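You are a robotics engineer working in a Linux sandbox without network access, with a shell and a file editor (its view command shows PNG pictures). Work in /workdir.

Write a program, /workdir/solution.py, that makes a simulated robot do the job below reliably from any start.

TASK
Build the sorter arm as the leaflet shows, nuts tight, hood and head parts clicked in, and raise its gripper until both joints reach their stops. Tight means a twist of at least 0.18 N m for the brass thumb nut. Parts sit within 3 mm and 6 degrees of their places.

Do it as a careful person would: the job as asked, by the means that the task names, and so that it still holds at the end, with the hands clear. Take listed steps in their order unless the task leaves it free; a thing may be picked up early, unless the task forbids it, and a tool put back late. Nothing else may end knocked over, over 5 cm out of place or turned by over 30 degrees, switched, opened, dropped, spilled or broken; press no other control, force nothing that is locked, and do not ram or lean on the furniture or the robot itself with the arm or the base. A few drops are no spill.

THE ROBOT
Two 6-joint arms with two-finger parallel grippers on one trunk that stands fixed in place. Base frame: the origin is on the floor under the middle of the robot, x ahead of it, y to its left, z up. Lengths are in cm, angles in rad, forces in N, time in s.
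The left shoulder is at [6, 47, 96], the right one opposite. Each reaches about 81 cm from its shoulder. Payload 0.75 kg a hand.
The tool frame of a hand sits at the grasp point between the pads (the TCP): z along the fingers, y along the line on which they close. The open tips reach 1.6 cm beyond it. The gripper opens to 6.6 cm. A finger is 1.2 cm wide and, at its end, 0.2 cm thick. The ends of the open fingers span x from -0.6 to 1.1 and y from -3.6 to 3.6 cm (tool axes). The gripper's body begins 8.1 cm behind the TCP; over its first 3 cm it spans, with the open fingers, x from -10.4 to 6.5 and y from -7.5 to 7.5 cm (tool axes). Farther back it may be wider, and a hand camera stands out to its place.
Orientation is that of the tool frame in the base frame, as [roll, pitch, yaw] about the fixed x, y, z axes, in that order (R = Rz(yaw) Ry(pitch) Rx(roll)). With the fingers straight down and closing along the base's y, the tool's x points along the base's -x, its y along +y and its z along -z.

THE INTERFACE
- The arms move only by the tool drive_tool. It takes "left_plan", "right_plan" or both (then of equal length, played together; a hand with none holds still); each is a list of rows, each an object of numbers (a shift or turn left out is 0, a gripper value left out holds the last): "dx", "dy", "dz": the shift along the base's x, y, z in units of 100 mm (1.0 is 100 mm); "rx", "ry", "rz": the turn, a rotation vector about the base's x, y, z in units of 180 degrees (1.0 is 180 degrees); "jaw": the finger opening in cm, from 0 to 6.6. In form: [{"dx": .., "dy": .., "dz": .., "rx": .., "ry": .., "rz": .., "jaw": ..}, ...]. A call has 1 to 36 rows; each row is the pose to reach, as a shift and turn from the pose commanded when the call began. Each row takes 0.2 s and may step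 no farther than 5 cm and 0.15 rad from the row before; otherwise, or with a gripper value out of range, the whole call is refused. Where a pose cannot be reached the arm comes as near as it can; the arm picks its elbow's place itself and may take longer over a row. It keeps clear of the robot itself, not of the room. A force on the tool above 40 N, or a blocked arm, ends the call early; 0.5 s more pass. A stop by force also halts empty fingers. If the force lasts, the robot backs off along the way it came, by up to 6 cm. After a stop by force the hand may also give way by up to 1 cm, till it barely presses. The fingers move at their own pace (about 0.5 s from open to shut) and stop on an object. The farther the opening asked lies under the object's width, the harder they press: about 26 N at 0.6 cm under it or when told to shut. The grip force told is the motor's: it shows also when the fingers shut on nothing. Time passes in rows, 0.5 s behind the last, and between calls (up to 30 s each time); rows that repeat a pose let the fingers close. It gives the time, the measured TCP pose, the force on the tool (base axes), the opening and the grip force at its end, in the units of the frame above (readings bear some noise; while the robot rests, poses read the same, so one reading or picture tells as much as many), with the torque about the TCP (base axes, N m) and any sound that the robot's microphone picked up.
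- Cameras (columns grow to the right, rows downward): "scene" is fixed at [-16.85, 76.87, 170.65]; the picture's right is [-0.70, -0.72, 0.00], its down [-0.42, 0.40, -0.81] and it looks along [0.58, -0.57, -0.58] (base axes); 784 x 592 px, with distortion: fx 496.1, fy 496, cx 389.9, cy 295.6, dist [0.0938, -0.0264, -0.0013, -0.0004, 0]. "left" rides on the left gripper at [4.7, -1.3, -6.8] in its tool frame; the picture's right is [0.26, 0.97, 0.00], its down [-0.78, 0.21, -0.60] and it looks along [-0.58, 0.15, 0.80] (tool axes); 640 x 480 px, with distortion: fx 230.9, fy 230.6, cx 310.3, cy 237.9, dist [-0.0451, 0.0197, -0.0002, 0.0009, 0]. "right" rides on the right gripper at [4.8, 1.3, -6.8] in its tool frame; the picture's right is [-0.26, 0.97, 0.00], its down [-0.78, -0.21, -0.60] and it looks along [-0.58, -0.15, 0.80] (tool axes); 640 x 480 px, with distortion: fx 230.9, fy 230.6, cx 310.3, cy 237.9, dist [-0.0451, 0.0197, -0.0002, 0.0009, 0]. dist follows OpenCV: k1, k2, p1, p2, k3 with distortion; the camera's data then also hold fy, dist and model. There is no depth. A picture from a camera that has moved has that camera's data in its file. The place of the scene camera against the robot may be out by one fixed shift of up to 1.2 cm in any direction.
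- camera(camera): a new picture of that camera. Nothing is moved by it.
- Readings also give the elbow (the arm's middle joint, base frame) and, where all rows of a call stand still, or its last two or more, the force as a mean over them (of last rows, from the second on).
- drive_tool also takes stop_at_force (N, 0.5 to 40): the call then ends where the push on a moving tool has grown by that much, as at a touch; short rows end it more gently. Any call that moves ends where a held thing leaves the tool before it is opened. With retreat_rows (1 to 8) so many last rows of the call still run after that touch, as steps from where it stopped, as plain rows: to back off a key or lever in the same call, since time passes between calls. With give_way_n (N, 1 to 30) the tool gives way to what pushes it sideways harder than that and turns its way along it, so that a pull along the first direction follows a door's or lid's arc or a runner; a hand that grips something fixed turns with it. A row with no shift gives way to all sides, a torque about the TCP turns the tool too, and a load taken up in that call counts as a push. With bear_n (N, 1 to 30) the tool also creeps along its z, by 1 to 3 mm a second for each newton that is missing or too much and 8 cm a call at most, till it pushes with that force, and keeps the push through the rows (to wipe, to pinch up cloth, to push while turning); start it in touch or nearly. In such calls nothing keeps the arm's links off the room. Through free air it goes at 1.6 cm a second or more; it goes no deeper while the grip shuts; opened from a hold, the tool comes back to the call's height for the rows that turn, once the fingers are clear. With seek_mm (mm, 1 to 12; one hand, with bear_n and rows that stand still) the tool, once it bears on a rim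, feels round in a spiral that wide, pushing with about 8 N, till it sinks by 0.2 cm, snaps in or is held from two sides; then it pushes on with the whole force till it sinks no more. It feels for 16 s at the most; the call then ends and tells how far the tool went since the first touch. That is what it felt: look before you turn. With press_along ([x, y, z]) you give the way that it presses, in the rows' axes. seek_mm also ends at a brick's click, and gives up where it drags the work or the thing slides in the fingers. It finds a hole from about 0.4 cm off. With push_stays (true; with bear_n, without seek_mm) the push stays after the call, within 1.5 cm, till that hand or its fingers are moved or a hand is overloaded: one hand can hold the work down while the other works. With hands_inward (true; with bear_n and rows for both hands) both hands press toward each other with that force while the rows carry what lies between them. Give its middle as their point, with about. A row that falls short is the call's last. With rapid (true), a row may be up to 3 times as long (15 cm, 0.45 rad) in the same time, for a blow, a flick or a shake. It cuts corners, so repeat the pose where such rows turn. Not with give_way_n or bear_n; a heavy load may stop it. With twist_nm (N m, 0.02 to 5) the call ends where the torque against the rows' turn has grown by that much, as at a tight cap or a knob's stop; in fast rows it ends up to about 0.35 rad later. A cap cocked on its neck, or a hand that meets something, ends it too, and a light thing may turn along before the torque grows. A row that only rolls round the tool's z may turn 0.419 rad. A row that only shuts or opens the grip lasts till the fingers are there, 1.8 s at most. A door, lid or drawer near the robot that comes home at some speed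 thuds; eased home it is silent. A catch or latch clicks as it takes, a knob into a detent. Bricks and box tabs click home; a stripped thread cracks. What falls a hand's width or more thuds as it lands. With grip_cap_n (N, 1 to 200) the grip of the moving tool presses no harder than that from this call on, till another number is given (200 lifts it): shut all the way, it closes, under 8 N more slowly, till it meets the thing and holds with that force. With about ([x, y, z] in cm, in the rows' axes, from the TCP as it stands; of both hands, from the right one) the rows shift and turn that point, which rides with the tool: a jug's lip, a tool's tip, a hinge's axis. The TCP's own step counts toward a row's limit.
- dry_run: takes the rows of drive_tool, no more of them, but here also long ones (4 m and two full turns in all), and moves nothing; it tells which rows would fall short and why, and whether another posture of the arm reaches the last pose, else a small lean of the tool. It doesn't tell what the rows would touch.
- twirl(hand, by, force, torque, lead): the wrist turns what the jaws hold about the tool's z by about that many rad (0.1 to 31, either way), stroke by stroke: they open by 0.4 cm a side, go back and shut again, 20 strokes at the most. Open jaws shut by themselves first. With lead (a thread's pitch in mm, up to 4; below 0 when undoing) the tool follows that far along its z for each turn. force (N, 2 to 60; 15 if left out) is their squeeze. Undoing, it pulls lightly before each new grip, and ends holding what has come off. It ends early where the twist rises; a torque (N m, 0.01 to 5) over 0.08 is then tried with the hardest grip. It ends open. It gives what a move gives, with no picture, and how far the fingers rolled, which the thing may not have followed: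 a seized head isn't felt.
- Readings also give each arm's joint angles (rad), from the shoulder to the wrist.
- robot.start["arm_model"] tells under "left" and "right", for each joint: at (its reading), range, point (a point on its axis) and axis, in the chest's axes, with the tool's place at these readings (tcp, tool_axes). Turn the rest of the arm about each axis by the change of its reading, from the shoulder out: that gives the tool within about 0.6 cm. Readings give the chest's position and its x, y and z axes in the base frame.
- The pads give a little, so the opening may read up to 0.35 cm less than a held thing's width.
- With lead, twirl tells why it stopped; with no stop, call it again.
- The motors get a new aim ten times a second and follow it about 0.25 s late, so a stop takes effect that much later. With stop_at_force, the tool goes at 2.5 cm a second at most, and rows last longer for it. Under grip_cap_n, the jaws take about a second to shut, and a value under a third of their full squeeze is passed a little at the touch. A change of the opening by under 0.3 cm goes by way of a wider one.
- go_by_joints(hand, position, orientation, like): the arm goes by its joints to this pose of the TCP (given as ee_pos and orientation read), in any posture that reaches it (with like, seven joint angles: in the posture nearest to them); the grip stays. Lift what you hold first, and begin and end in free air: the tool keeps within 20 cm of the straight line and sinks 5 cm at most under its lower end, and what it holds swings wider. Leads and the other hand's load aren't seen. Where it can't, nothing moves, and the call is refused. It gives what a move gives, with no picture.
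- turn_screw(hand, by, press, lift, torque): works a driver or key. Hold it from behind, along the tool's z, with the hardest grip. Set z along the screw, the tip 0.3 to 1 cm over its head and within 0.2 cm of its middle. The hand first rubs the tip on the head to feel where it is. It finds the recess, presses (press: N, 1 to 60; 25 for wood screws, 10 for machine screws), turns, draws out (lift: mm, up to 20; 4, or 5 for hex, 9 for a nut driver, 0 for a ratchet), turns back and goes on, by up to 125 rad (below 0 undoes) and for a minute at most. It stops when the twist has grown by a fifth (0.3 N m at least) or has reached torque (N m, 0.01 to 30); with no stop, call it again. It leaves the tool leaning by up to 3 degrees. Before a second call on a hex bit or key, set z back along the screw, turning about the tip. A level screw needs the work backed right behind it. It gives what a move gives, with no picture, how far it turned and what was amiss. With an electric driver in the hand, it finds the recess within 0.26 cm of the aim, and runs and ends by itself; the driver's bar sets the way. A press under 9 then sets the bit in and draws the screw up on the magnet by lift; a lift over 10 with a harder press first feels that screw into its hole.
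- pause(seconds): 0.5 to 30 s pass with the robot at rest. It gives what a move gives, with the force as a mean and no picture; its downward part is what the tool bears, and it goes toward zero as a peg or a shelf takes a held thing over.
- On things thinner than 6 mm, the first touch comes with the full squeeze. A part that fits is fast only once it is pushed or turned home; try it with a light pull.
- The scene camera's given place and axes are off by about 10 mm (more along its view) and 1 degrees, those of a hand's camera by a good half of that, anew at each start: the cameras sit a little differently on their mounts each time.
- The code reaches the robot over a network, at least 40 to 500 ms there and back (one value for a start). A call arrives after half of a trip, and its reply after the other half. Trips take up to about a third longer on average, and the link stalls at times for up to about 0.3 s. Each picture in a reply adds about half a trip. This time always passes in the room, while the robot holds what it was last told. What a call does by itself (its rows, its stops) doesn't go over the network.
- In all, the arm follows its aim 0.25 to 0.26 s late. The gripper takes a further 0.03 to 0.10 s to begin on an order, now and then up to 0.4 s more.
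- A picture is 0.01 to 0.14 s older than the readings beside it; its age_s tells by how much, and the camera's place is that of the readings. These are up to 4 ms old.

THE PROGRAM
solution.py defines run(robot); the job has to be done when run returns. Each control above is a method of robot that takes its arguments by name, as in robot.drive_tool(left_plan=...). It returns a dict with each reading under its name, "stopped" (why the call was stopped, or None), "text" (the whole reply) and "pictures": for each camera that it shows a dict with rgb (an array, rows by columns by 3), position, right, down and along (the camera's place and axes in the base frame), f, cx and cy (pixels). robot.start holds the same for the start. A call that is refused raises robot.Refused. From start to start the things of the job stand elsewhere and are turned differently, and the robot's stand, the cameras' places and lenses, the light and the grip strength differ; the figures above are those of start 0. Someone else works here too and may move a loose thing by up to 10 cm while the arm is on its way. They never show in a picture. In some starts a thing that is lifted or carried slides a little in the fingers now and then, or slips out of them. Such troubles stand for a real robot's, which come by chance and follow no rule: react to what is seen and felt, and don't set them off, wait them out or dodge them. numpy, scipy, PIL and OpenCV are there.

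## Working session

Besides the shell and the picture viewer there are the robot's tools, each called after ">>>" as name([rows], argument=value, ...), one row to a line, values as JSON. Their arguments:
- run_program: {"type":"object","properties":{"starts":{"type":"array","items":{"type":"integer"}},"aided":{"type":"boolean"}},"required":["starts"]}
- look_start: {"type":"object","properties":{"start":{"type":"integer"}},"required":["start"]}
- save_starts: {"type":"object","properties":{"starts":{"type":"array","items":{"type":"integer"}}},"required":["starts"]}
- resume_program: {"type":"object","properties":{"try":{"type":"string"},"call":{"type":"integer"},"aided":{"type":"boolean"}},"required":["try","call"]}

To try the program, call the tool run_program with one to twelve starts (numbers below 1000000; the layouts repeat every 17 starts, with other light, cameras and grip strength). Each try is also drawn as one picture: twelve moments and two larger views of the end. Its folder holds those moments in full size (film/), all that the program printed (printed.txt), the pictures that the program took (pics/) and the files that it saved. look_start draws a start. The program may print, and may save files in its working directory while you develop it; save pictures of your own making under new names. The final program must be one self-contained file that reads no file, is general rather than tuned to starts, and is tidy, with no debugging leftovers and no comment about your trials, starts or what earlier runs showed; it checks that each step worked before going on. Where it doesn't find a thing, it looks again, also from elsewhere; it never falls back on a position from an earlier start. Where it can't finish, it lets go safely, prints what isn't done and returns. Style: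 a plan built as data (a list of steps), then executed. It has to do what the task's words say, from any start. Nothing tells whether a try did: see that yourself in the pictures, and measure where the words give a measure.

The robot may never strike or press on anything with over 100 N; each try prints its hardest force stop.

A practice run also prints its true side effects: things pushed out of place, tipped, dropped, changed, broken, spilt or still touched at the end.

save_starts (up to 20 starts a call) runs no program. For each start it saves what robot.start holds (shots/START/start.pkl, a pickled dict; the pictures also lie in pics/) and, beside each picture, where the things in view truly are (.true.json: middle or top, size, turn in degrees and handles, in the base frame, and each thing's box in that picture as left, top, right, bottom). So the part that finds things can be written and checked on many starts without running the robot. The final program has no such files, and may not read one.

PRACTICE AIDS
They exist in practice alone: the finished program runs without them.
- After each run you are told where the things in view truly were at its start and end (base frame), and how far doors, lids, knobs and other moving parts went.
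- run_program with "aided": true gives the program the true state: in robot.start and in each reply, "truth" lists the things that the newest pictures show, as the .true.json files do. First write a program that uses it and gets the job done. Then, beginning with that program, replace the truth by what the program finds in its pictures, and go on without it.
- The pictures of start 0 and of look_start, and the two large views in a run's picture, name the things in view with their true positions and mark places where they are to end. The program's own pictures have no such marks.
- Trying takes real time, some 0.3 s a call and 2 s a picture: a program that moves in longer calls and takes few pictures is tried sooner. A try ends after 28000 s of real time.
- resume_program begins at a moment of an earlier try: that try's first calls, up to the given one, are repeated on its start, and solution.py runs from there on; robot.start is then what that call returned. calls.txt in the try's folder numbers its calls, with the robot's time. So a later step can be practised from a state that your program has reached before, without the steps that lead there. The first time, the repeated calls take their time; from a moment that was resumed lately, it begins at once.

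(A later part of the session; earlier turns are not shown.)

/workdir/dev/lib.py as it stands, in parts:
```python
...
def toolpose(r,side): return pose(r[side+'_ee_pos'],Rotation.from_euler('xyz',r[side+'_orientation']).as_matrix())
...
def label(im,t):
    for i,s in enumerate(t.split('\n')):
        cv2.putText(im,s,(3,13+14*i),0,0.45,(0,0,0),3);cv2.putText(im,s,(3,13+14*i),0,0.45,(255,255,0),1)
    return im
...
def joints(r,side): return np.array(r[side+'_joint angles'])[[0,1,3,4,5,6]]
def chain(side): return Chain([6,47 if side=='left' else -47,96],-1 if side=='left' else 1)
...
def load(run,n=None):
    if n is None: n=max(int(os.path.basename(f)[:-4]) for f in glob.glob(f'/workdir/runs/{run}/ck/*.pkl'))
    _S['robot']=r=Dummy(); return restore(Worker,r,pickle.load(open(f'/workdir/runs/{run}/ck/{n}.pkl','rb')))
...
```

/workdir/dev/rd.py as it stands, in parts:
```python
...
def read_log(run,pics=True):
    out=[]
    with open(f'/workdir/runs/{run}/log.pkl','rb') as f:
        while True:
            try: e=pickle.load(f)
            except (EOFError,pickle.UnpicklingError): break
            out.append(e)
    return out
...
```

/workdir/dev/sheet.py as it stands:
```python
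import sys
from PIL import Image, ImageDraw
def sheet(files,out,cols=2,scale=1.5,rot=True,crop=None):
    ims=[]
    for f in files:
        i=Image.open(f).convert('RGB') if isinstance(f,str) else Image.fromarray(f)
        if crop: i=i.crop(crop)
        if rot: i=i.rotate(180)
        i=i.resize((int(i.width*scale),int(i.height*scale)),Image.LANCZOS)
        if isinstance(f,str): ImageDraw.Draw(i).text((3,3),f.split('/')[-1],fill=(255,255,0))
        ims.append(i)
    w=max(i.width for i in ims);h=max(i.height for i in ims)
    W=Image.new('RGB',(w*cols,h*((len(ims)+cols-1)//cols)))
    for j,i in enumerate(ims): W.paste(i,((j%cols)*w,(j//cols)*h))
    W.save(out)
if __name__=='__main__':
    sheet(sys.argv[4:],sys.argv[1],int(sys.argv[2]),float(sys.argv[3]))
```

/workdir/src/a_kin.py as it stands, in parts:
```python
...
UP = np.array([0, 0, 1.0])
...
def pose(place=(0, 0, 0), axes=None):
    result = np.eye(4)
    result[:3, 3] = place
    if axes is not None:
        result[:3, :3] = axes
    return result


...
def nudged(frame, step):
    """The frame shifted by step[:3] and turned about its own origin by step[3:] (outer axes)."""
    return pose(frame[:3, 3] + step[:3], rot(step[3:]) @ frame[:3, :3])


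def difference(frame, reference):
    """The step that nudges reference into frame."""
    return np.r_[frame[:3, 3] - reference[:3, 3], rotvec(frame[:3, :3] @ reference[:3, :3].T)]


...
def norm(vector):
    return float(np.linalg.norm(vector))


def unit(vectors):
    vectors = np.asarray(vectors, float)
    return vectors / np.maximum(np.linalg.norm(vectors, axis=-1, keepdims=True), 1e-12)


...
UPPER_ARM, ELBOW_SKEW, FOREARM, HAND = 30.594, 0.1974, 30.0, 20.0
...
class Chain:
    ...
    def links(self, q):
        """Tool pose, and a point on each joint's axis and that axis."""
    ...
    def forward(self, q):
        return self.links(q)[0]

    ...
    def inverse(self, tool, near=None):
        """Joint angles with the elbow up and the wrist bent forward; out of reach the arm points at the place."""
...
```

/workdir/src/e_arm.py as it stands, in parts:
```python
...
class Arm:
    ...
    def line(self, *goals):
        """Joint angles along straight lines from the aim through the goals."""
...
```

```bash
cd /workdir/dev && cat calls.py; python calls.py 022_107 l 477 486; python calls.py 022_107 l 566 612
```

```text
from lib import *
from lib import _fmt
run=sys.argv[1].replace('_','_start'); side={'l':'left','r':'right'}[sys.argv[2]]; a,b=int(sys.argv[3]),int(sys.argv[4]); last=None
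for e in read_log(run):
    r=e['r']
    if side+'_ee_pos' in r:
        T=toolpose(r,side)
        if a<=e['n']<=b:
            rows=e['kw'].get(side+'_plan',[]); row=rows[-1] if rows else {}
            print(e['n'],e['name'][:5],len(rows),'cmd',_fmt(np.array([row.get(k,0)*s for k,s in zip(('dx','dy','dz','rx','ry','rz'),(10,10,10,np.pi,np.pi,np.pi))])),'got',_fmt(difference(T,last)),'F',np.array(r[side+'_wrist_force']),'g',r[side+'_finger_gap'],{k:v for k,v in e['kw'].items() if 'plan' not in k} or '',r['stopped'] or '')
        last=T
    elif a<=e['n']<=b: print(e['n'],e['name'])
477 go_by 0 cmd [0.0 0.0 0.0|0.0 0.0 0.0] got [0.5 0.0 -0.8|0.1 -0.1 0.1] F [ 6.6 -3.   0.2] g 2.46 {'hand': 'left', 'position': [58.22409330425364, 15.128354314978726, 89.78681165646749], 'like': [0.492, 0.862, 0.0, 0.841, 0.182, 1.222, -2.187], 'orientation': [2.83365187970485, 0.006779732250373316, 0.5015771630405046]} 
478 drive 3 cmd [0.0 0.0 0.0|0.0 0.0 0.0] got [-0.3 -0.2 0.2|-0.1 0.1 -0.0] F [ 0.9 -1.7 -0.5] g 3.18 {'grip_cap_n': 200} 
479 drive 5 cmd [-0.1 -0.4 41.5|-0.6 -1.0 -0.1] got [0.1 0.0 32.4|-0.0 -0.2 -0.2] F [-0.2  0.2 -0.8] g 3.18  
480 drive 36 cmd [-0.7 -4.7 -12.0|23.2 -28.0 -122.5] got [1.0 -4.1 7.1|19.0 -26.7 -123.8] F [-6.2  3.3 -0.4] g 3.49  
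481 drive 5 cmd [0.5 -0.4 3.4|-2.6 1.1 14.0] got [0.1 -0.2 -12.8|-1.6 2.5 14.1] F [ 8.3 -4.8  0.1] g 3.49  
482 camera
483 drive 5 cmd [-3.7 2.0 -41.1|1.1 1.6 0.2] got [-3.2 0.4 -22.6|0.3 -0.1 0.2] F [-1.5  1.1  0.7] g 3.49  
484 go_by 0 cmd [0.0 0.0 0.0|0.0 0.0 0.0] got [-0.1 -0.2 0.1|-0.0 0.2 -0.0] F [ 2.8 -2.5 -1.2] g 3.49 {'hand': 'left', 'position': [58.01159957788502, 14.726697431597813, 90.09362830515006], 'like': [0.538, 0.902, 0.0, 0.742, 0.059, 1.312, 2.203], 'orientation': [-2.995131332900212, -0.17768670326010327, -1.4803286024977609]} 
485 drive 3 cmd [0.0 0.0 0.0|0.0 0.0 0.0] got [0.0 0.6 -3.2|0.0 -0.1 0.1] F [ 0.8 -0.6 -0.6] g 2.52 {'grip_cap_n': 10} 
486 drive 3 cmd [0.0 0.0 0.0|0.0 0.0 0.0] got [0.2 0.3 0.2|0.1 0.0 0.0] F [ 3.7 -2.7 -0.6] g 3.56 {'grip_cap_n': 200} 
566 go_by 0 cmd [0.0 0.0 0.0|0.0 0.0 0.0] got [0.4 0.1 3.0|0.0 0.0 0.0] F [ 1.2 -0.9  0.5] g 0.0 {'hand': 'left', 'position': [56.899953792493825, 13.177189749822563, 89.7763272304938], 'like': [0.562, 0.918, 0.0, 0.716, 0.07, 1.337, 0.89], 'orientation': [-2.939928903183475, 0.07160587927410722, -2.797487640239279]} 
567 drive 3 cmd [0.0 0.0 0.0|0.0 0.0 0.0] got [0.1 -0.1 -1.4|-0.1 -0.1 -0.0] F [ 1.6 -1.6  0.5] g 3.51 {'grip_cap_n': 200} 
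568 drive 4 cmd [0.7 -0.3 31.8|-0.7 -1.1 -0.2] got [-0.3 0.0 20.0|0.0 -0.0 -0.2] F [-1.1  0.1 -0.9] g 3.51  
569 drive 6 cmd [0.0 0.0 0.0|-11.4 13.3 72.8] got [1.2 -0.8 2.6|-8.6 11.0 73.2] F [ 6.5 -4.5 -0.8] g 3.51  
570 camera
571 drive 7 cmd [11.1 18.1 -44.2|1.4 1.0 2.1] got [10.3 17.3 -27.2|0.4 -0.3 2.2] F [ 1.9 -1.3  0.3] g 3.51  
572 drive 7 cmd [0.7 -1.1 3.2|-0.1 -0.1 0.0] got [1.6 -1.2 5.9|-0.2 -0.4 -0.1] F [ 1.  -0.3  0.9] g 3.51  
573 go_by 0 cmd [0.0 0.0 0.0|0.0 0.0 0.0] got [0.0 0.0 4.6|-0.1 0.1 0.1] F [-4.7  3.  -0.8] g 3.51 {'hand': 'left', 'position': [58.25538859346396, 14.613719142228298, 90.17494683954659], 'like': [0.532, 0.911, 0.0, 0.719, 0.061, 1.321, 2.197], 'orientation': [-2.9951596896696673, -0.17792382877793655, -1.482833628586146]} 
574 drive 3 cmd [0.0 0.0 0.0|0.0 0.0 0.0] got [-0.8 -1.5 2.0|-0.1 -0.0 -0.0] F [-3.5  2.3 -0.6] g 0.0 {'grip_cap_n': 200} 
575 go_by 0 cmd [0.0 0.0 0.0|0.0 0.0 0.0] got [-0.7 0.1 2.0|0.0 0.2 0.0] F [-4.4  2.4 -0.9] g 0.0 {'hand': 'left', 'position': [58.157783146557335, 14.473484095013646, 90.83518650355025], 'like': [0.534, 0.909, 0.0, 0.7, 0.063, 1.342, 2.203], 'orientation': [-2.9972174157668237, -0.1810209039622941, -1.4809014424882303]} 
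576 drive 3 cmd [0.0 0.0 0.0|0.0 0.0 0.0] got [1.9 -1.5 2.6|-0.4 -0.5 0.0] F [ 3.4 -3.   0.1] g 3.52 {'grip_cap_n': 200} 
577 drive 3 cmd [0.0 0.0 0.0|0.0 0.0 0.0] got [-0.5 0.5 -1.7|0.1 0.1 0.1] F [ 1.2 -0.4 -0.1] g 0.0 {'grip_cap_n': 10} 
578 drive 3 cmd [0.0 0.0 0.0|0.0 0.0 0.0] got [0.0 0.0 0.0|0.0 0.0 0.0] F [ 0.2 -0.1 -1.1] g 3.5 {'grip_cap_n': 200} 
579 drive 4 cmd [0.7 -1.1 33.2|-0.8 -1.2 0.1] got [0.4 -1.3 28.8|-0.3 -0.6 0.2] F [-2.7  0.8 -1.1] g 3.5  
580 drive 3 cmd [0.0 0.0 0.0|0.1 -0.1 -0.4] got [0.2 0.0 0.4|0.0 -0.1 -0.2] F [-1.3  1.6 -1.1] g 3.5  
581 camera
582 drive 7 cmd [-2.3 4.5 -63.2|1.7 2.8 0.2] got [-3.2 1.2 -48.8|0.8 1.2 -0.5] F [ 1.3 -1.   1.8] g 3.5  
583 drive 7 cmd [1.9 2.1 6.9|-0.0 -0.1 0.2] got [2.3 3.1 5.6|0.1 0.4 0.2] F [-2.5  1.   0.7] g 3.5  
584 go_by 0 cmd [0.0 0.0 0.0|0.0 0.0 0.0] got [-0.3 -0.1 2.4|0.1 0.1 -0.1] F [-4.4  2.4  1.1] g 3.5 {'hand': 'left', 'position': [58.351316499437004, 14.952570009498347, 89.64758271765879], 'like': [0.531, 0.927, 0.0, 0.702, 0.065, 1.337, 2.194], 'orientation': [-3.008045412705042, -0.17207110250506052, -1.482004993967284]} 
585 drive 3 cmd [0.0 0.0 0.0|0.0 0.0 0.0] got [0.4 0.6 -4.0|-0.1 -0.0 0.0] F [ 0.5  0.2 -0.5] g 2.6 {'grip_cap_n': 10} 
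586 drive 8 cmd [0.0 0.0 0.0|18.6 -19.8 -123.1] got [-0.1 0.5 1.0|15.0 -17.8 -123.5] F [ 4.4 -1.9  4.3] g 2.47 {'twist_nm': 0.1} 
587 drive 8 cmd [0.0 0.0 0.0|18.6 -19.8 -122.8] got [0.0 0.0 0.5|15.0 -17.5 -123.8] F [-3.2  2.2  0.7] g 2.51 {'twist_nm': 0.1} 
588 drive 3 cmd [0.0 0.0 0.0|0.0 0.0 0.0] got [0.2 -0.3 0.2|-0.1 -0.0 -0.0] F [ 1.9 -1.6 -0.7] g 3.54 {'grip_cap_n': 200} 
589 drive 14 cmd [0.0 0.0 0.0|15.9 -17.0 -105.4] got [-0.8 0.6 -0.8|12.9 -15.0 -106.5] F [-4.5  2.3 -0.6] g 3.54  
590 camera
591 drive 7 cmd [-2.1 0.4 -9.6|0.4 0.3 -0.0] got [0.3 0.3 -2.1|-0.2 -0.4 0.2] F [ 0.7 -0.2  0.7] g 3.54  
592 drive 7 cmd [-0.1 -1.8 4.6|-0.2 -0.2 0.1] got [-0.1 -1.0 2.9|-0.3 -0.4 0.2] F [ 3.9 -2.5  1.6] g 3.54  
593 drive 7 cmd [-0.0 -0.7 1.6|-0.0 -0.0 -0.0] got [-0.5 -0.7 0.5|0.0 0.0 0.0] F [ 3.6 -2.1  0.5] g 3.54  
594 go_by 0 cmd [0.0 0.0 0.0|0.0 0.0 0.0] got [1.0 -0.2 7.3|-0.1 -0.3 0.1] F [-3.6  2.5 -1.1] g 3.54 {'hand': 'left', 'position': [58.27033679606387, 14.662252260843543, 90.42777482717118], 'like': [0.532, 0.909, 0.0, 0.737, 0.061, 1.311, 2.201], 'orientation': [-2.994183613398842, -0.18012418462330748, -1.4793114445797335]} 
595 drive 3 cmd [0.0 0.0 0.0|0.0 0.0 0.0] got [-0.3 -2.7 3.5|-0.4 -0.3 -0.1] F [ 2.  -0.7 -0.3] g 0.01 {'grip_cap_n': 10} 
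596 drive 3 cmd [0.0 0.0 0.0|0.0 0.0 0.0] got [0.0 0.1 0.0|0.0 0.0 0.0] F [-0.7  0.3 -0.1] g 3.48 {'grip_cap_n': 200} 
597 drive 5 cmd [0.5 -2.9 41.1|-1.1 -1.6 -0.2] got [1.3 -0.9 27.1|-0.3 -0.6 -0.2] F [-1.   0.3 -1.4] g 3.48  
598 drive 3 cmd [0.0 0.0 0.0|0.1 -0.1 -0.4] got [0.0 0.0 3.2|-0.0 -0.2 -0.3] F [-1.8  1.4 -1.3] g 3.48  
599 camera
600 drive 6 cmd [-2.3 5.4 -59.3|1.7 2.9 0.6] got [-2.9 3.0 -46.3|0.9 1.6 0.2] F [ 2.5 -1.9  1.3] g 3.48  
601 drive 7 cmd [1.3 0.2 5.9|-0.1 -0.1 0.0] got [0.1 0.0 8.0|0.0 0.2 -0.0] F [-5.3  3.6 -0.3] g 3.48  
602 drive 7 cmd [0.7 0.1 -0.5|-0.1 -0.3 0.1] got [1.3 0.3 -1.2|-0.2 -0.5 0.2] F [-3.9  1.8  1. ] g 3.48  
603 go_by 0 cmd [0.0 0.0 0.0|0.0 0.0 0.0] got [0.4 0.4 3.3|0.1 -0.1 0.0] F [-1.7  0.8 -2.3] g 3.48 {'hand': 'left', 'position': [58.38260849807397, 14.7335034445267, 90.35143703646641], 'like': [0.532, 0.911, 0.0, 0.726, 0.061, 1.316, 2.201], 'orientation': [-2.991960190603071, -0.18224091260882602, -1.4792257111931908]} 
604 drive 3 cmd [0.0 0.0 0.0|0.0 0.0 0.0] got [1.9 -0.4 4.7|-0.2 -0.4 -0.1] F [ 0.6 -0.6  0.4] g 0.0 {'grip_cap_n': 10} 
605 drive 3 cmd [0.0 0.0 0.0|0.0 0.0 0.0] got [0.6 0.8 0.7|0.0 -0.1 0.1] F [-0.6  0.6  0.4] g 3.51 {'grip_cap_n': 200} 
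606 drive 5 cmd [2.8 0.7 39.0|-0.7 -1.6 -0.1] got [1.4 -0.4 26.6|-0.3 -0.7 -0.1] F [-0.9 -0.4 -0.8] g 3.51  
607 drive 3 cmd [0.0 0.0 0.0|0.0 -0.0 -0.1] got [0.4 -0.1 0.6|0.0 0.0 0.0] F [-0.2 -0.7 -2.1] g 3.51  
608 camera
609 drive 7 cmd [-5.7 0.3 -58.6|1.4 3.1 0.0] got [-4.2 0.9 -38.6|0.4 1.1 -0.0] F [ 0.7 -0.7  0.7] g 3.51  
610 drive 7 cmd [-0.1 -0.8 1.7|0.0 0.1 -0.0] got [-0.3 -1.0 1.6|0.1 0.3 -0.3] F [-0.5  0.5  0.7] g 3.51  
611 go_by 0 cmd [0.0 0.0 0.0|0.0 0.0 0.0] got [0.7 -0.1 4.5|-0.0 -0.1 0.1] F [-5.   3.2 -0.4] g 3.51 {'hand': 'left', 'position': [58.25849891277673, 14.7009116378352, 89.71807111463606], 'like': [0.532, 0.915, 0.0, 0.724, 0.063, 1.318, 2.196], 'orientation': [-3.0012615097061617, -0.17697887659047695, -1.4828247681098907]} 
612 drive 3 cmd [0.0 0.0 0.0|0.0 0.0 0.0] got [-0.7 -1.2 0.2|-0.1 0.1 -0.1] F [-3.   2.  -0.1] g 2.49 {'grip_cap_n': 10} 
```

```bash
cd /workdir/dev && cat lag1.py; cat rd.py; cat replay.py | head -30
```

```text
from lib import *
# replay commanded poses from logs
rows=[]
for run in ('007_start16','007_start4','008_start16','008_start4'):
    L=read_log(run); cmd={}; prev={}
    for e in L:
        r=e['r']
        if e['name']=='go_by_joints':
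            s=e['kw']['hand']; cmd[s]=pose(e['kw']['position'],Rotation.from_euler('xyz',e['kw']['orientation']).as_matrix()); prev[s]=chain(s).inverse(cmd[s])
        if e['name']=='drive_tool':
            for s in ('left','right'):
                if s+'_plan' in e['kw'] and s in cmd:
                    w=e['kw'][s+'_plan'][-1]
                    cmd[s]=nudged(cmd[s],np.r_[[w[k]*10 for k in ('dx','dy','dz')],[w[k]*np.pi for k in ('rx','ry','rz')]])
                    q=chain(s).inverse(cmd[s]); rd=joints(r,s); d=q-prev[s]; prev[s]=q
                    if 'short' in r['text'] or r['stopped']: print(run,e['n'],'short'); cmd.pop(s); continue
                    if abs(d).max()>0.06: rows.append((run,s,e['tag'],q,d,rd-q))
for run,s,tag,q,d,e in rows:
    T,P,A=chain(s).links(q); h=np.linalg.norm((T[:3,3]-P[0])[:2]); hw=np.linalg.norm((P[3]-P[0])[:2]); he=np.linalg.norm((P[2]-P[0])[:2])
    if tag!='rand': print(run[2:],s[0],tag[:5].ljust(5),f'{he:4.0f}{hw:4.0f}{h:4.0f}',np.round(d*1000).astype(int),np.round(e*1000).astype(int))
import pickle, cv2, numpy as np
def read_log(run,pics=True):
    out=[]
    with open(f'/workdir/runs/{run}/log.pkl','rb') as f:
        while True:
            try: e=pickle.load(f)
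            except (EOFError,pickle.UnpicklingError): break
            out.append(e)
    return out
def rgb(p):
    if 'rgb' not in p: p['rgb']=cv2.imdecode(p['png'],cv2.IMREAD_COLOR)
    return p
# replays an old run offline with its own code, to write the look snapshots
import sys,os,shutil; from lib import read_log,picdata
for run in sys.argv[1:]:
    L=read_log(run); src=open(f'/workdir/runs/{run}/solution.py').read().replace("            arm.held.frame = arm.tool @ arm.in_hand\n        return view","            arm.held.frame = arm.tool @ arm.in_hand\n        mark('look')\n        return view")
    src=src[:src.index("_S = {'robot'")]+open('/workdir/dev/aid.py').read()+src[src.index("    _S['bench'] = b\n    return b\n")+33:]
    class R:
        Refused=Exception; k=0; start=L[0]['r']
        def __getattr__(s,name):
            def call(**kw):
                s.k+=1; e=L[s.k]; assert e['name']==name
                if name=='camera': e['r']['pictures'][kw['camera']]['rgb']=picdata(run,e['n'])['rgb']
                return e['r']
            return call
    shutil.rmtree('/tmp/rp',ignore_errors=True); os.makedirs('/tmp/rp'); os.chdir('/tmp/rp'); G={}; exec(src,G)
    try: G['run'](R())
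    except Exception as e: print(run,repr(e))
    os.system(f'cp /tmp/rp/ck/*.look /workdir/runs/{run}/ck/')
```

```bash
cd /workdir/dev && cat > lag2.py <<'E'
from lib import *
def moves(run):
    L=read_log(run); cmd={}; last={}; out=[]
    for e in L:
        r=e['r']
        for s in ('left','right'):
            if s+'_ee_pos' not in r: continue
            ch=chain(s); path=None; T=toolpose(r,s); rd=ch.inverse(T,joints(r,s))
            if e['name']=='go_by_joints' and e['kw']['hand']==s:
                new=pose(e['kw']['position'],Rotation.from_euler('xyz',e['kw']['orientation']).as_matrix()); path=[cmd.get(s,new),new]
            if e['name']=='drive_tool' and s+'_plan' in e['kw'] and s in cmd:
                path=[cmd[s]]+[nudged(cmd[s],np.r_[[w[k]*10 for k in ('dx','dy','dz')],[w[k]*np.pi for k in ('rx','ry','rz')]]) for w in e['kw'][s+'_plan']]
            if path is not None:
                cmd[s]=path[-1]
                if 'short' in r['text'] or 'out of reach' in r['text'] or r['stopped']: cmd.pop(s)
                else: out.append(dict(n=e['n'],s=s,path=np.array([ch.inverse(p,rd) for p in path]),rd=rd,prev=last.get(s,rd),cmd=path[-1],T=T,F=np.array(r[s+'_wrist_force']),name=e['name'],jq=joints(r,s)))
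            last[s]=rd
    return out
if __name__=='__main__':
    P=[]
    for n in range(100,108):
        M=moves(f'022_start{n}'); pickle.dump(M,open(f'/tmp/m{n}.pkl','wb'))
E
python lag2.py; cat plot.py; python - <<'E'
import sys; sys.path.insert(0,'/workdir/dev')
from lib import *
ims=[]
for n in (101,102,104,106,107,103):
  M=pickle.load(open(f'/tmp/m{n}.pkl','rb'))
  for s in ('left','right'):
    im=np.full((300,400,3),255,'u1'); ch=chain(s)
    for y in (-0.02,0,0.02,0.04,0.06): cv2.line(im,(0,int(200-y*3000)),(400,int(200-y*3000)),(200,200,200) if y else (0,0,0))
    for x in (20,30,40,50,60): cv2.line(im,(int((x-15)*8),0),(int((x-15)*8),300),(200,200,200))
    for m in M:
        if m['s']!=s or abs(m['F'][2])>3.5: continue
        q=m['path'][-1]; d=np.diff(m['path'][:,1]); 
        # net run of the last monotone stretch
        k=len(d)-1
        while k>=0 and abs(d[k])<1e-4: k-=1
        if k<0: continue
        sg=np.sign(d[k]); tot=0
        while k>=0 and (d[k]*sg>-1e-4): tot+=d[k]; k-=1
        reach=norm((ch.links(q)[1][3]-ch.shoulder)[:2])
        # lumped: angle of the shoulder-wrist line
        def el(q): w=ch.links(q)[1][3]-ch.shoulder; return math.atan2(math.hypot(*w[:2]),w[2])
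        e=m['rd'][1]-q[1]
        c=(255,0,0) if tot<-0.035 else (0,0,255) if tot>0.035 else (0,180,0)
        cv2.circle(im,(int((reach-15)*8),int(200-e*3000)),2,c,-1)
    ims.append(label(im,f'{n} {s}'))
sheet(ims,'/workdir/v/a.png',4,1,False)
E
```

```text
import numpy as np, cv2
COL=[(200,0,0),(0,140,0),(0,0,220),(200,0,200),(0,160,200),(100,100,100),(0,0,0)]
def panel(series,title='',w=620,h=260,x=None,dots=True,lines=True):
    im=np.full((h,w,3),255,np.uint8)
    ys=np.concatenate([np.asarray(s,float).ravel() for s in series]); lo,hi=np.nanmin(ys),np.nanmax(ys); hi+=1e-9
    xs=[np.arange(len(s)) if x is None else np.asarray(x[i] if isinstance(x,list) else x,float) for i,s in enumerate(series)]
    x0=min(a.min() for a in xs); x1=max(a.max() for a in xs)+1e-9
    f=lambda a,b:(int(45+(a-x0)/(x1-x0)*(w-55)),int(h-20-(b-lo)/(hi-lo)*(h-40)))
    st=10**np.floor(np.log10((hi-lo)/2)); st*=2 if (hi-lo)/st>10 else 1
    for v in np.arange(np.ceil(lo/st)*st,hi,st):
        cv2.line(im,f(x0,v),f(x1,v),(150,150,150) if abs(v)<1e-9 else (225,225,225)); cv2.putText(im,f'{v:.3g}',(2,f(x0,v)[1]+4),0,0.38,(0,0,0))
    cv2.putText(im,f'{x0:.3g}',(45,h-4),0,0.38,(0,0,0));cv2.putText(im,f'{x1:.3g}',(w-45,h-4),0,0.38,(0,0,0))
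    for k,(a,s) in enumerate(zip(xs,series)):
        p=[f(u,v) for u,v in zip(a,s) if np.isfinite(v)]
        if lines: cv2.polylines(im,[np.array(p)],False,COL[k%7],1,cv2.LINE_AA)
        if dots:
            for q in p: cv2.circle(im,q,2,COL[k%7],-1)
    cv2.putText(im,title,(50,13),0,0.45,(0,0,0))
    return im
def grid(ims,out,cols=3):
    h=max(i.shape[0] for i in ims);w=max(i.shape[1] for i in ims)
    W=np.zeros((h*((len(ims)+cols-1)//cols),w*cols,3),np.uint8)
    for j,i in enumerate(ims): W[j//cols*h:j//cols*h+i.shape[0],j%cols*w:j%cols*w+i.shape[1]]=i
    cv2.imwrite(out,W[:,:,::-1])
```

View /workdir/v/a.png

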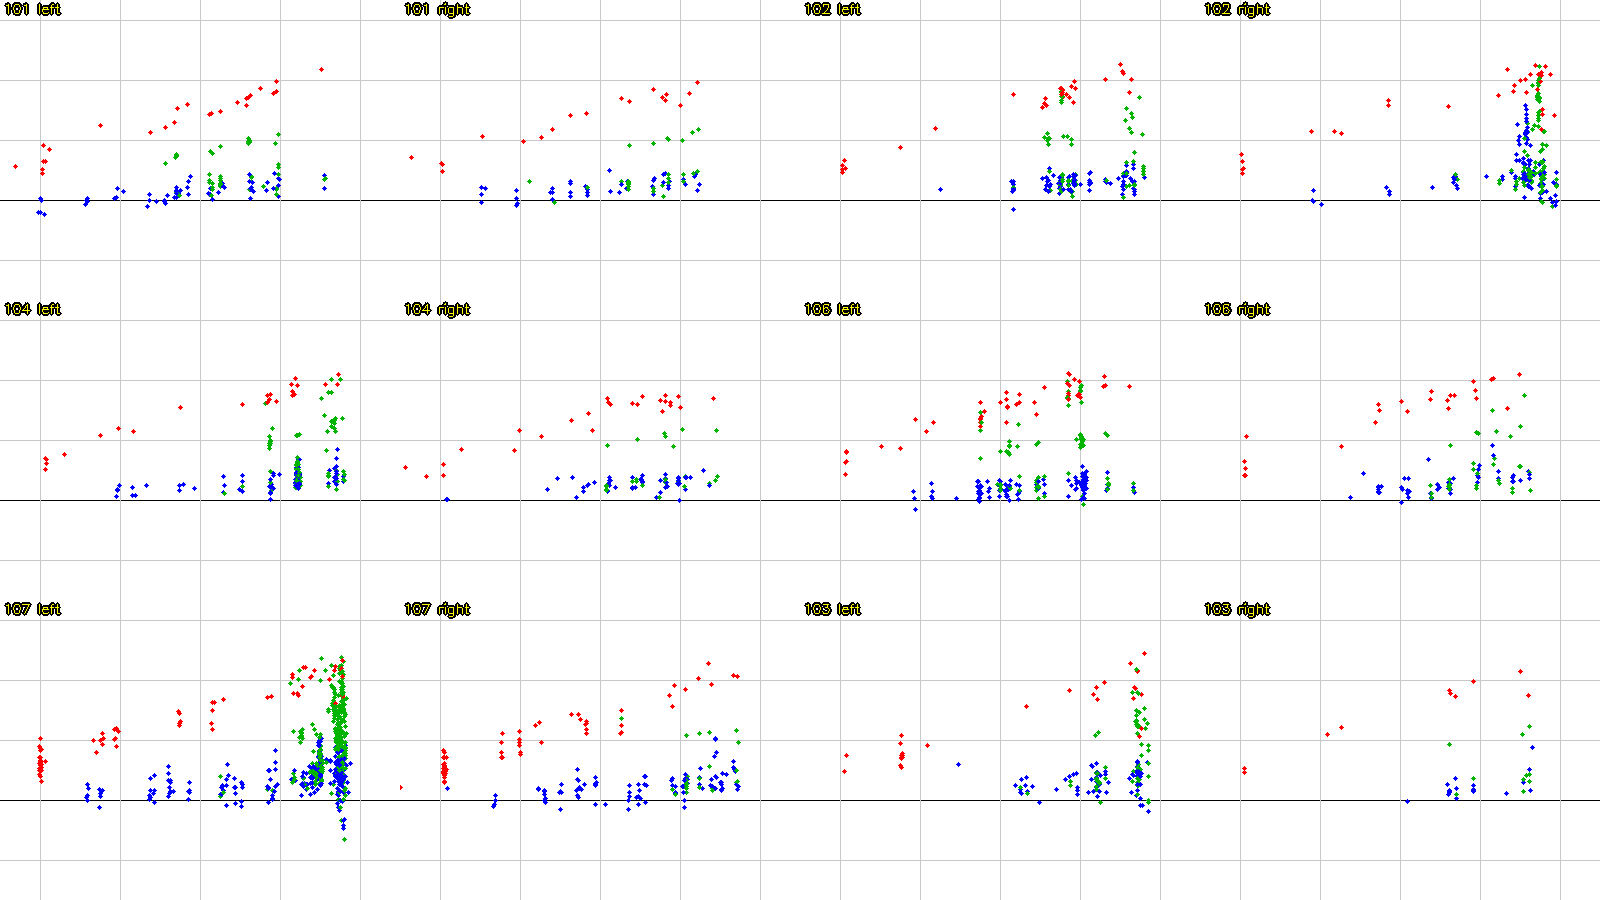

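```bash
cd /workdir/dev && python - <<'E'
from lib import *
M=pickle.load(open('/tmp/m107.pkl','rb'))
for m in M:
    if m['s']=='left' and (479<=m['n']<=484 or 568<=m['n']<=612):
        p=m['path']*1000; rd=m['rd']*1000
        print(m['n'],m['name'][:2],'sh',np.round(p[:,1]-900).astype(int).tolist()[-8:],'->',int(rd[1]-900),f'({rd[1]-p[-1,1]:.0f})','el',np.round(p[:,2]-700).astype(int).tolist()[-8:],'->',int(rd[2]-700),f'({rd[2]-p[-1,2]:.0f})',f"z {m['T'][2,3]:.2f} dz {m['T'][2,3]-m['cmd'][2,3]:.2f} F {m['F'][0]:.0f}")
E
```

```text
479 dr sh [-68, -79, -91, -96, -99, -99] -> -55 (43) el [136, 123, 109, 86, 60, 60] -> 67 (8) z 91.00 dz -2.94 F -0
480 dr sh [-22, -19, -16, -13, -10, -7, -4, -1] -> 3 (4) el [-76, -80, -84, -88, -92, -96, -100, -105] -> -80 (24) z 91.71 dz -1.02 F -6
481 dr sh [-1, 3, 6, 6, -30, -30] -> 13 (43) el [-105, -109, -113, -113, -57, -57] -> -57 (-1) z 90.43 dz -2.64 F 8
483 dr sh [-30, -51, -38, -26, -13, -13] -> 0 (12) el [-57, 18, 27, 35, 44, 44] -> 44 (1) z 88.17 dz -0.79 F -2
484 go sh [-13, -29] -> 2 (31) el [44, 39] -> 38 (-1) z 88.18 dz -1.91 F 3
568 dr sh [-10, -20, -31, -33, -33] -> 8 (42) el [11, -5, -20, -47, -47] -> -41 (6) z 90.20 dz -2.76 F -1
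569 dr sh [-33, -33, -33, -33, -33, -33, -33] -> 6 (40) el [-47, -47, -47, -47, -47, -47, -47] -> -46 (1) z 90.46 dz -2.50 F 6
571 dr sh [-33, -35, -36, -37, -24, -11, 1, 1] -> 8 (7) el [-47, -27, -12, 5, 13, 22, 30, 30] -> 40 (11) z 87.74 dz -0.80 F 2
572 dr sh [1, -7, -19, -31, -19, -7, 5, 5] -> 8 (3) el [30, -2, -15, -29, -15, -2, 11, 11] -> 21 (10) z 88.33 dz -0.53 F 1
573 go sh [5, -12] -> 7 (20) el [11, 4] -> 8 (4) z 88.79 dz -1.38 F -5
574 dr sh [-12, -12, -12, -12] -> 6 (19) el [4, 4, 4, 4] -> 3 (-1) z 88.99 dz -1.18 F -4
575 go sh [-12, -14] -> 5 (20) el [4, -15] -> -1 (13) z 89.19 dz -1.65 F -4
576 dr sh [-14, -14, -14, -14] -> 7 (21) el [-15, -15, -15, -15] -> -12 (2) z 89.45 dz -1.39 F 3
577 dr sh [-14, -14, -14, -14] -> 5 (20) el [-15, -15, -15, -15] -> -3 (11) z 89.28 dz -1.56 F 1
578 dr sh [-14, -14, -14, -14] -> 5 (20) el [-15, -15, -15, -15] -> -3 (11) z 89.28 dz -1.56 F 0
579 dr sh [-14, -23, -32, -32, -32] -> -1 (30) el [-15, -33, -52, -86, -86] -> -83 (3) z 92.16 dz -1.99 F -3
580 dr sh [-32, -32, -32, -32] -> -1 (31) el [-86, -86, -86, -86] -> -86 (0) z 92.20 dz -1.95 F -1
582 dr sh [-32, -32, -31, -18, -5, 8, 13, 13] -> 15 (3) el [-86, -35, -15, -8, -1, 7, 30, 30] -> 41 (11) z 87.32 dz -0.51 F 1
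583 dr sh [13, -1, -13, -26, -13, -1, 12, 12] -> 24 (13) el [30, -3, -15, -28, -15, -3, 10, 10] -> 4 (-5) z 87.88 dz -0.64 F -2
584 go sh [12, 1] -> 26 (25) el [10, -5] -> -6 (-2) z 88.12 dz -1.53 F -4
585 dr sh [1, 1, 1, 1] -> 26 (25) el [-5, -5, -5, -5] -> 6 (11) z 87.72 dz -1.93 F 0
586 dr sh [1, 1, 1, 1, 1, 1, 1, 1] -> 22 (22) el [-5, -5, -5, -5, -5, -5, -5, -5] -> 10 (15) z 87.82 dz -1.83 F 4
587 dr sh [1, 1, 1, 1, 1, 1, 1, 1] -> 25 (25) el [-5, -5, -5, -5, -5, -5, -5, -5] -> 1 (7) z 87.87 dz -1.78 F -3
588 dr sh [1, 1, 1, 1] -> 27 (26) el [-5, -5, -5, -5] -> -1 (4) z 87.89 dz -1.76 F 2
589 dr sh [1, 1, 1, 1, 1, 1, 1, 1] -> 24 (24) el [-5, -5, -5, -5, -5, -5, -5, -5] -> 5 (11) z 87.81 dz -1.84 F -4
591 dr sh [1, -13, -26, -36, -24, -11, 1, 1] -> 17 (16) el [-5, -5, -5, -6, 4, 15, 25, 25] -> 28 (3) z 87.60 dz -1.08 F 1
592 dr sh [1, -14, -25, -37, -25, -14, -2, -2] -> 8 (10) el [25, 2, -12, -25, -12, 2, 16, 16] -> 35 (20) z 87.89 dz -1.25 F 4
593 dr sh [-2, -12, -24, -35, -24, -12, -1, -1] -> 7 (9) el [16, -5, -20, -34, -20, -5, 9, 9] -> 35 (26) z 87.94 dz -1.36 F 4
594 go sh [-1, -16] -> 4 (21) el [9, 4] -> 18 (15) z 88.67 dz -1.76 F -4
595 dr sh [-16, -16, -16, -16] -> 1 (18) el [4, 4, 4, 4] -> 13 (10) z 89.02 dz -1.41 F 2
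596 dr sh [-16, -16, -16, -16] -> 1 (17) el [4, 4, 4, 4] -> 13 (10) z 89.02 dz -1.41 F -1
597 dr sh [-16, -26, -35, -37, -37, -37] -> -4 (32) el [4, -13, -29, -57, -89, -89] -> -63 (25) z 91.73 dz -2.81 F -1
598 dr sh [-37, -37, -37, -37] -> -7 (29) el [-89, -89, -89, -89] -> -68 (21) z 92.05 dz -2.49 F -2
600 dr sh [-37, -31, -19, -7, -2, 2, 2] -> 13 (11) el [-89, -41, -30, -18, 1, 26, 26] -> 41 (15) z 87.42 dz -1.19 F 2
601 dr sh [2, -8, -20, -31, -20, -8, 3, 3] -> 13 (11) el [26, -9, -24, -38, -24, -9, 5, 5] -> 13 (9) z 88.22 dz -0.97 F -5
602 dr sh [3, -12, -23, -35, -23, -12, 0, 0] -> 8 (9) el [5, -1, -15, -29, -15, -1, 13, 13] -> 28 (16) z 88.10 dz -1.04 F -4
603 go sh [0, -16] -> 7 (24) el [13, 6] -> 19 (13) z 88.43 dz -1.92 F -2
604 dr sh [-16, -16, -16, -16] -> 7 (24) el [6, 6, 6, 6] -> 5 (-1) z 88.90 dz -1.45 F 1
605 dr sh [-16, -16, -16, -16] -> 5 (22) el [6, 6, 6, 6] -> 6 (0) z 88.97 dz -1.38 F -1
606 dr sh [-16, -25, -35, -36, -35, -35] -> -3 (31) el [6, -10, -25, -53, -83, -83] -> -62 (21) z 91.63 dz -2.62 F -1
607 dr sh [-35, -35, -35, -35] -> 0 (35) el [-83, -83, -83, -83] -> -70 (12) z 91.69 dz -2.56 F -0
609 dr sh [-35, -36, -35, -23, -11, 1, 6, 6] -> 3 (-3) el [-83, -38, -20, -13, -6, 1, 26, 26] -> 48 (23) z 87.83 dz -0.56 F 1
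610 dr sh [6, -3, -16, -28, -16, -3, 9, 9] -> 10 (2) el [26, 1, -12, -24, -12, 1, 13, 13] -> 27 (15) z 87.99 dz -0.57 F -0
611 go sh [9, -7] -> 10 (17) el [13, 9] -> 14 (6) z 88.44 dz -1.28 F -5
612 dr sh [-7, -7, -7, -7] -> 11 (19) el [9, 9, 9, 9] -> 10 (2) z 88.46 dz -1.26 F -3
```

```bash
cd /workdir/dev && cat > lag3.py <<'E'
from lib import *
R=[]
for n in range(100,108):
  M=pickle.load(open(f'/tmp/m{n}.pkl','rb'))
  for m in M:
    if abs(m['F'][2])>3 or len(m['path'])<5: continue
    ch=chain(m['s']); x=m['prev'].copy(); sense=np.zeros(6)
    for q in m['path'][1:]:
        reach=norm((ch.links(q)[1][3]-ch.shoulder)[:2]); f=np.array([0.0022,0.003+0.00024*reach,0.006,0.002,0.0025,0.0025]); c=q+(0,0.00042*reach,0.007,0,0,0)
        y=np.clip(x,c-f,c+f); sense=np.where(y!=x,np.sign(y-x),sense); x=y
    if np.ptp(m['path'][:,1])<0.02: continue
    e=difference(m['T'],ch.forward(x)); out=unit((m['T'][:3,3]-ch.shoulder)*(1,1,0))
    R.append((n,m['s']=='left',m['n'],x[2]-ELBOW_SKEW,e[:3]@out,e[:3]@np.cross(UP,out),e[2],*(m['rd']-x),sense[1],sense[2],*m['T'][:3,3]))
R=np.array(R); pickle.dump(R,open('/tmp/R.pkl','wb'))
for lo,hi in ((0,.35),(.35,.5),(.5,.6),(.6,.75),(.75,1),(1,1.3),(1.3,1.7),(1.7,3)):
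    k=np.flatnonzero((R[:,3]>lo)&(R[:,3]<=hi)&(R[:,13]>0)); 
    if len(k)<5: continue
    pairs=[(a,b) for a,b in zip(k,k[1:]) if R[a,0]==R[b,0] and R[a,1]==R[b,1] and R[b,2]-R[a,2]<4 and norm(R[a,15:]-R[b,15:])<3]
    d=np.array([R[a,4:7]-R[b,4:7] for a,b in pairs]) if pairs else np.zeros((1,3))
    mad=lambda a:1.48*np.median(abs(a-np.median(a,0)),0)
    print(f'bend {lo}-{hi} n={len(k)} mean',np.median(R[k,4:7],0)*10,'sd',mad(R[k,4:7])*10,'white',mad(d)*10/1.41,len(pairs),'joint mean',np.round(np.median(R[k,7:13],0)*1000),'sd',np.round(mad(R[k,7:13])*1000))
E
python lag3.py
```

```text
bend 0-0.35 n=21 mean [-0.86  0.04 -1.91] sd [0.7  0.36 1.37] white [0. 0. 0.] 0 joint mean [-0. -4. 13.  0. -5.  1.] sd [ 0. 12. 24.  2. 10.  2.]
bend 0.35-0.5 n=85 mean [-0.94 -0.05 -2.14] sd [0.98 0.57 3.01] white [1.03 0.32 2.36] 33 joint mean [ 0.  1.  8. -1. -3.  0.] sd [ 1.  6. 11.  2.  7.  2.]
bend 0.5-0.6 n=115 mean [-0.86 -0.04 -1.95] sd [0.89 0.5  2.31] white [0.76 0.4  1.29] 53 joint mean [ 0.  1.  7. -0. -2.  0.] sd [1. 4. 9. 2. 6. 2.]
bend 0.6-0.75 n=99 mean [-1.08 -0.25 -2.1 ] sd [1.   0.63 1.97] white [0.5  0.64 1.41] 59 joint mean [ 0.  2.  5. -2.  1. -0.] sd [1. 5. 6. 3. 6. 3.]
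bend 0.75-1 n=229 mean [-0.4   0.16 -0.9 ] sd [0.85 0.69 1.16] white [0.66 0.71 1.11] 120 joint mean [ 0.  1.  1. -0.  1. -0.] sd [1. 4. 6. 2. 5. 3.]
bend 1-1.3 n=264 mean [-0.42  0.19 -0.56] sd [0.68 0.7  1.04] white [0.58 0.4  0.64] 87 joint mean [-0. -0.  2.  0. -1. -1.] sd [1. 3. 4. 3. 3. 3.]
bend 1.3-1.7 n=344 mean [-0.41  0.03 -0.36] sd [0.84 0.79 0.99] white [0.58 0.53 0.67] 92 joint mean [ 0. -1.  2.  0. -1.  0.] sd [2. 3. 4. 2. 4. 4.]
bend 1.7-3 n=245 mean [-0.25  0.01 -0.03] sd [1.07 0.84 1.05] white [0.42 0.64 0.5 ] 69 joint mean [ 0. -1.  0.  0.  0.  0.] sd [3. 3. 4. 3. 4. 5.]
```

```bash
cd /workdir && awk '$1>=440 && $1<=470' runs/022_start107/notes.txt | cut -c1-170 | grep -v MARK; grep -n "TROUBLE" runs/022_start107/notes.txt | awk -F: '{print $2}' | cut -c1-100 | tail -22; awk '$1>=1300 && $1<=1380' runs/022_start107/notes.txt | cut -c1-170 | grep -v MARK; cd dev;  python - <<'E'
from lib import *
M=pickle.load(open('/tmp/m107.pkl','rb'))
for m in M:
    if m['s']=='left' and (455<=m['n']<=468):
        p=m['path']*1000; rd=m['rd']*1000
        print(m['n'],m['name'][:2],'sh',np.round(p[:,1]-900).astype(int).tolist()[-8:],'->',int(rd[1]-900),f'({rd[1]-p[-1,1]:.0f})','el',np.round(p[:,2]-700).astype(int).tolist()[-8:],'->',int(rd[2]-700),f'({rd[2]-p[-1,2]:.0f})',f"z {m['T'][2,3]:.2f} dz {m['T'][2,3]-m['cmd'][2,3]:.2f} F {m['F']}")
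E
```

```text
445  at 0.59 [0.3 0.3 -2.7|0.0 0.1 0.1]
449  at 0.54 [-1.0 0.8 -2.7|-0.1 -0.0 -0.0]
452  at 0.56 [0.9 0.2 -2.9|-0.0 0.0 0.2]
455  held 0.66 [-0.3 0.2 -0.9|-0.4 -0.9 -0.1] -0.09
457   see 0.73 0.40 [-0.6 -1.1 2.5|-1.9 1.9 0.3] T[0.0 -1.2 3.0|t3 4.0] F-0
461   see 0.73 0.41 [-0.5 -0.6 0.5|-0.8 1.2 -0.1] T[0.0 -0.2 1.0|t1 4.0] F0
465   see 0.74 0.39 [-0.2 0.3 10.0|-0.1 0.2 -0.1] T[0.0 0.8 11.0|t2 4.0] F0
467   touch 0.76 0.42 [-0.0 -0.3 -0.2|-0.6 1.0 -0.4] T[0.0 -0.2 0.0|t0 4.0] F8
467   on q6 2.55 tw -0.022 gap 2.44 [-1.30 2.00 7.70] [-0.96 -0.43 14.55]
468   first q6 1.47 tw 0.085 gap 2.53 [2.30 -1.20 7.80] [-1.08 1.39 12.38]
469   first q6 0.37 tw 0.023 gap 2.50 [-4.30 1.50 -0.70] [0.35 1.95 12.70]
470   first q6 -0.73 tw 0.075 gap 2.41 [2.70 -1.60 3.20] [1.67 0.98 10.81]
142 TROUBLE turret servo in its pocket the turret servo does not go into its place
212 TROUBLE turret servo in its pocket the turret servo does not go into its place
317 TROUBLE large servo 2 in its cradle the base is not where it was
323 TROUBLE large servo 2 in its cradle the base is not where it was
330 TROUBLE large servo 2 in its cradle the base is not where it was
336 TROUBLE large servo 2 in its cradle the base is not where it was
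344 TROUBLE large servo 2 in its cradle the base is not where it was
351 TROUBLE large servo 2 in its cradle the base is not where it was
357 TROUBLE large servo 2 in its cradle the base is not where it was
716 TROUBLE thumb nut 1 tight the nut does not get tight
948 TROUBLE thumb nut 1 tight the left arm does not reach
1089 TROUBLE thumb nut 1 tight the left arm does not reach
1374 TROUBLE wrist servo in its place the base is not where it was
1378 TROUBLE wrist servo in its place stopped in row 10 (right hand)
1378 TROUBLE wrist servo in its place the wrist servo slipped out of the fingers
1451 TROUBLE wrist servo in its place the wrist servo is not to be seen
1514 TROUBLE wrist servo in its place the wrist servo is not to be seen
1578 TROUBLE wrist servo in its place the wrist servo is not to be seen
1642 TROUBLE wrist servo in its place the wrist servo is not to be seen
1706 TROUBLE wrist servo in its place the wrist servo is not to be seen
1300   see 0.76 0.50 [0.4 4.0 36.6|3.3 0.4 0.5] T[3.4 1.9 40.2|t7 0.0] F-0
1304   see 0.77 0.50 [0.5 0.2 30.1|-1.4 0.1 -0.8] T[2.6 -0.2 36.2|t4 0.0] F1
1308   see 0.76 0.42 [-1.1 -1.6 31.5|-0.8 0.9 0.1] T[1.8 -2.3 37.2|t5 0.0] F2
1312   see 0.80 0.51 [-0.2 0.1 31.4|0.2 0.3 -0.1] T[1.6 -0.3 37.2|t6 0.0] F1
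1322   touch 0.84 0.56 [-2.9 0.2 -4.4|0.7 -0.4 0.1] T[-0.4 -0.4 0.2|t6 0.0] F4
1326  done 0.57 [0.1 -2.6 -5.4|0.1 -0.0 -0.8] T[-0.6 -0.3 2.0|t0 -1.0]
1326 press hood left 19.95
1331    !  heard=snap
1331   push 0.40 [-7.60 7.40 9.10] [-1.3 -0.6 2.0|0.3 -0.3 -0.3]
1332 wrist servo right 180/20 1.78 
1337  turn 0.88 0.51 58.28 12.58
1340  at 0.73 [0.5 0.5 -1.5|-0.1 0.0 -0.4]
1340  turn 0.73 0.50 51.76 14.11
1343  held 0.82 [-0.8 -0.0 0.6|-0.8 -3.5 0.8] -0.10
1345   see 0.76 0.77 [-0.2 1.4 22.8|0.4 0.2 0.8] T[-1.6 1.1 23.0|t4 2.0] F1
1348   see 0.76 0.81 [0.9 -0.3 13.2|-0.0 0.0 0.2] T[-0.4 -0.8 13.0|t4 1.0] F1
1350   touch 0.76 0.73 [0.1 1.1 6.1|-0.4 -0.3 0.1] T[-1.6 1.1 6.0|t4 1.0] F6
1354   see 0.69 0.79 [-0.7 0.6 12.3|-0.1 0.3 0.0] T[-2.5 0.1 12.0|t4 1.0] F1
1356   touch 0.74 0.74 [0.1 0.9 6.1|-0.5 -0.1 -0.1] T[-1.5 0.1 6.0|t4 0.0] F5
1359   see 0.75 0.79 [-0.1 -0.6 13.1|-0.2 0.1 -0.0] T[-1.4 -0.8 13.0|t3 1.0] F2
1362   touch 0.74 0.75 [1.2 0.5 4.2|-0.4 0.2 -0.1] T[0.5 0.3 4.0|t4 0.0] F8
1363    !  heard=snap
1366   see 0.55 0.83 [-1.3 -3.1 1.7|-0.9 -1.7 1.8] T[-1.5 -0.9 12.0|t4 0.0] F5
1370   see 0.54 0.84 [-4.5 -0.3 1.4|-0.3 -1.5 -0.4] T[-1.5 -0.9 22.0|t7 0.0] F3
1374 TROUBLE wrist servo in its place the base is not where it was
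1377    ! stopped in row 10 (right hand): the force on the tool passed its limit at 40 N (the readings are from after the stop); the commanded pose is now the measured on
1378 TROUBLE wrist servo in its place stopped in row 10 (right hand): the force on the tool passed its limit at 40 N (the readings are from after the stop); the commanded
1378 TROUBLE wrist servo in its place the wrist servo slipped out of the fingers
456 dr sh [-59, -41, -22, -3, 16, 16, 14, 14] -> 39 (25) el [29, -6, -41, -76, -111, -111, -56, -56] -> -43 (13) z 88.62 dz -1.98 F [ 5.9 -3.4 -0.1]
458 dr sh [14, -39, -72, -61, -50, -39, -39] -> -34 (5) el [-56, -23, 9, 21, 32, 43, 43] -> 60 (17) z 89.97 dz -0.91 F [-3.3  1.7 -0.6]
459 dr sh [-39, -41, -52, -64, -52, -41, -29, -29] -> -22 (6) el [43, 33, 19, 5, 19, 33, 47, 47] -> 48 (2) z 89.68 dz -0.46 F [-0.6  0.9  1.2]
460 dr sh [-29, -41, -54, -66, -54, -41, -29, -29] -> -20 (9) el [47, 50, 37, 25, 37, 50, 62, 62] -> 84 (22) z 88.42 dz -1.24 F [-0.9 -0.1  0.4]
462 dr sh [-29, -47, -69, -90, -78, -66, -54, -54] -> -44 (10) el [62, 47, 58, 68, 78, 87, 96, 96] -> 97 (2) z 89.55 dz -0.67 F [-1.7  0.1  0.2]
463 dr sh [-54, -71, -83, -96, -83, -71, -58, -58] -> -44 (13) el [96, 103, 91, 79, 91, 103, 116, 116] -> 123 (7) z 88.76 dz -1.06 F [ 2.9 -0.6  0.4]
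464 dr sh [-58, -69, -81, -93, -81, -69, -57, -57] -> -44 (13) el [116, 92, 79, 67, 79, 92, 105, 105] -> 101 (-4) z 89.39 dz -0.68 F [0.8 0.6 0.3]
466 dr sh [-57, -55, -52, -52] -> -45 (6) el [105, 125, 137, 137] -> 139 (3) z 88.36 dz -0.51 F [-1.3  2.   7.7]
468 dr sh [-52, -52, -52, -52, -52, -52] -> -42 (10) el [137, 137, 137, 137, 137, 137] -> 141 (4) z 88.12 dz -0.75 F [ 2.3 -1.2  7.8]
```

```bash
cd /workdir && grep -n -E "strap|held|MARK [67] " runs/022_start106/notes.txt | awk -F: '{print $2}' | cut -c1-130 | sed -n 8,50p
```

```text
146  held 0.88 [-0.1 -0.1 0.1|-0.3 0.7 0.1] -0.05
146 MARK 5 held
160 MARK 6 step
160 strap left -0/0 1.03 
172  held 0.90 [-0.3 -0.1 -0.3|-0.3 0.2 -0.1] -0.09
178 strap left 180/0 1.07 
189  held 0.94 [0.0 -0.1 -0.3|-0.3 0.2 -0.1] -0.10
195 strap left -0/0 2.01 
205  held 0.94 [-0.1 -0.1 -0.3|-0.6 0.4 -0.1] -0.10
211 TROUBLE strap 1 on its posts no hand can bring the strap to its place
211 MARK 6 trouble
213 strap left 180/0 2.08 
222  held 0.93 [0.1 -0.2 -0.2|-0.7 0.4 -0.2] -0.08
222 MARK 6 held
237 MARK 7 step
237 strap left -0/0 1.25 
248  held 0.89 [-0.2 -0.2 -0.3|-0.8 0.3 0.1] -0.10
254 strap left 180/0 1.06 
264  held 0.89 [0.3 -0.2 -0.3|-0.6 0.4 0.2] -0.06
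264 MARK 7 held
288  held 0.69 [-0.8 0.1 1.1|-0.3 1.2 0.1] -0.10
288 MARK 8 held
579  held 0.54 [1.6 0.1 -1.8|-0.5 -0.0 0.0] -0.06
579 MARK 10 held
726  held 0.85 [0.5 -0.0 -0.1|-1.0 0.2 -0.0] -0.04
749  held 0.83 [-0.3 0.0 0.4|-0.0 -0.2 -0.0] -0.11
749 MARK 12 held
770  held 0.96 [0.0 0.0 0.3|0.1 0.3 0.7] -0.09
770 MARK 13 held
807  held 0.97 [0.6 -0.1 0.3|0.0 -0.4 0.0] -0.12
807 MARK 15 held
831  held 0.78 [-0.4 0.1 0.3|0.4 0.0 0.1] -0.08
831 MARK 17 held
855  held 0.94 [0.1 0.0 0.4|0.5 -1.0 0.6] 0.01
855 MARK 19 held
```

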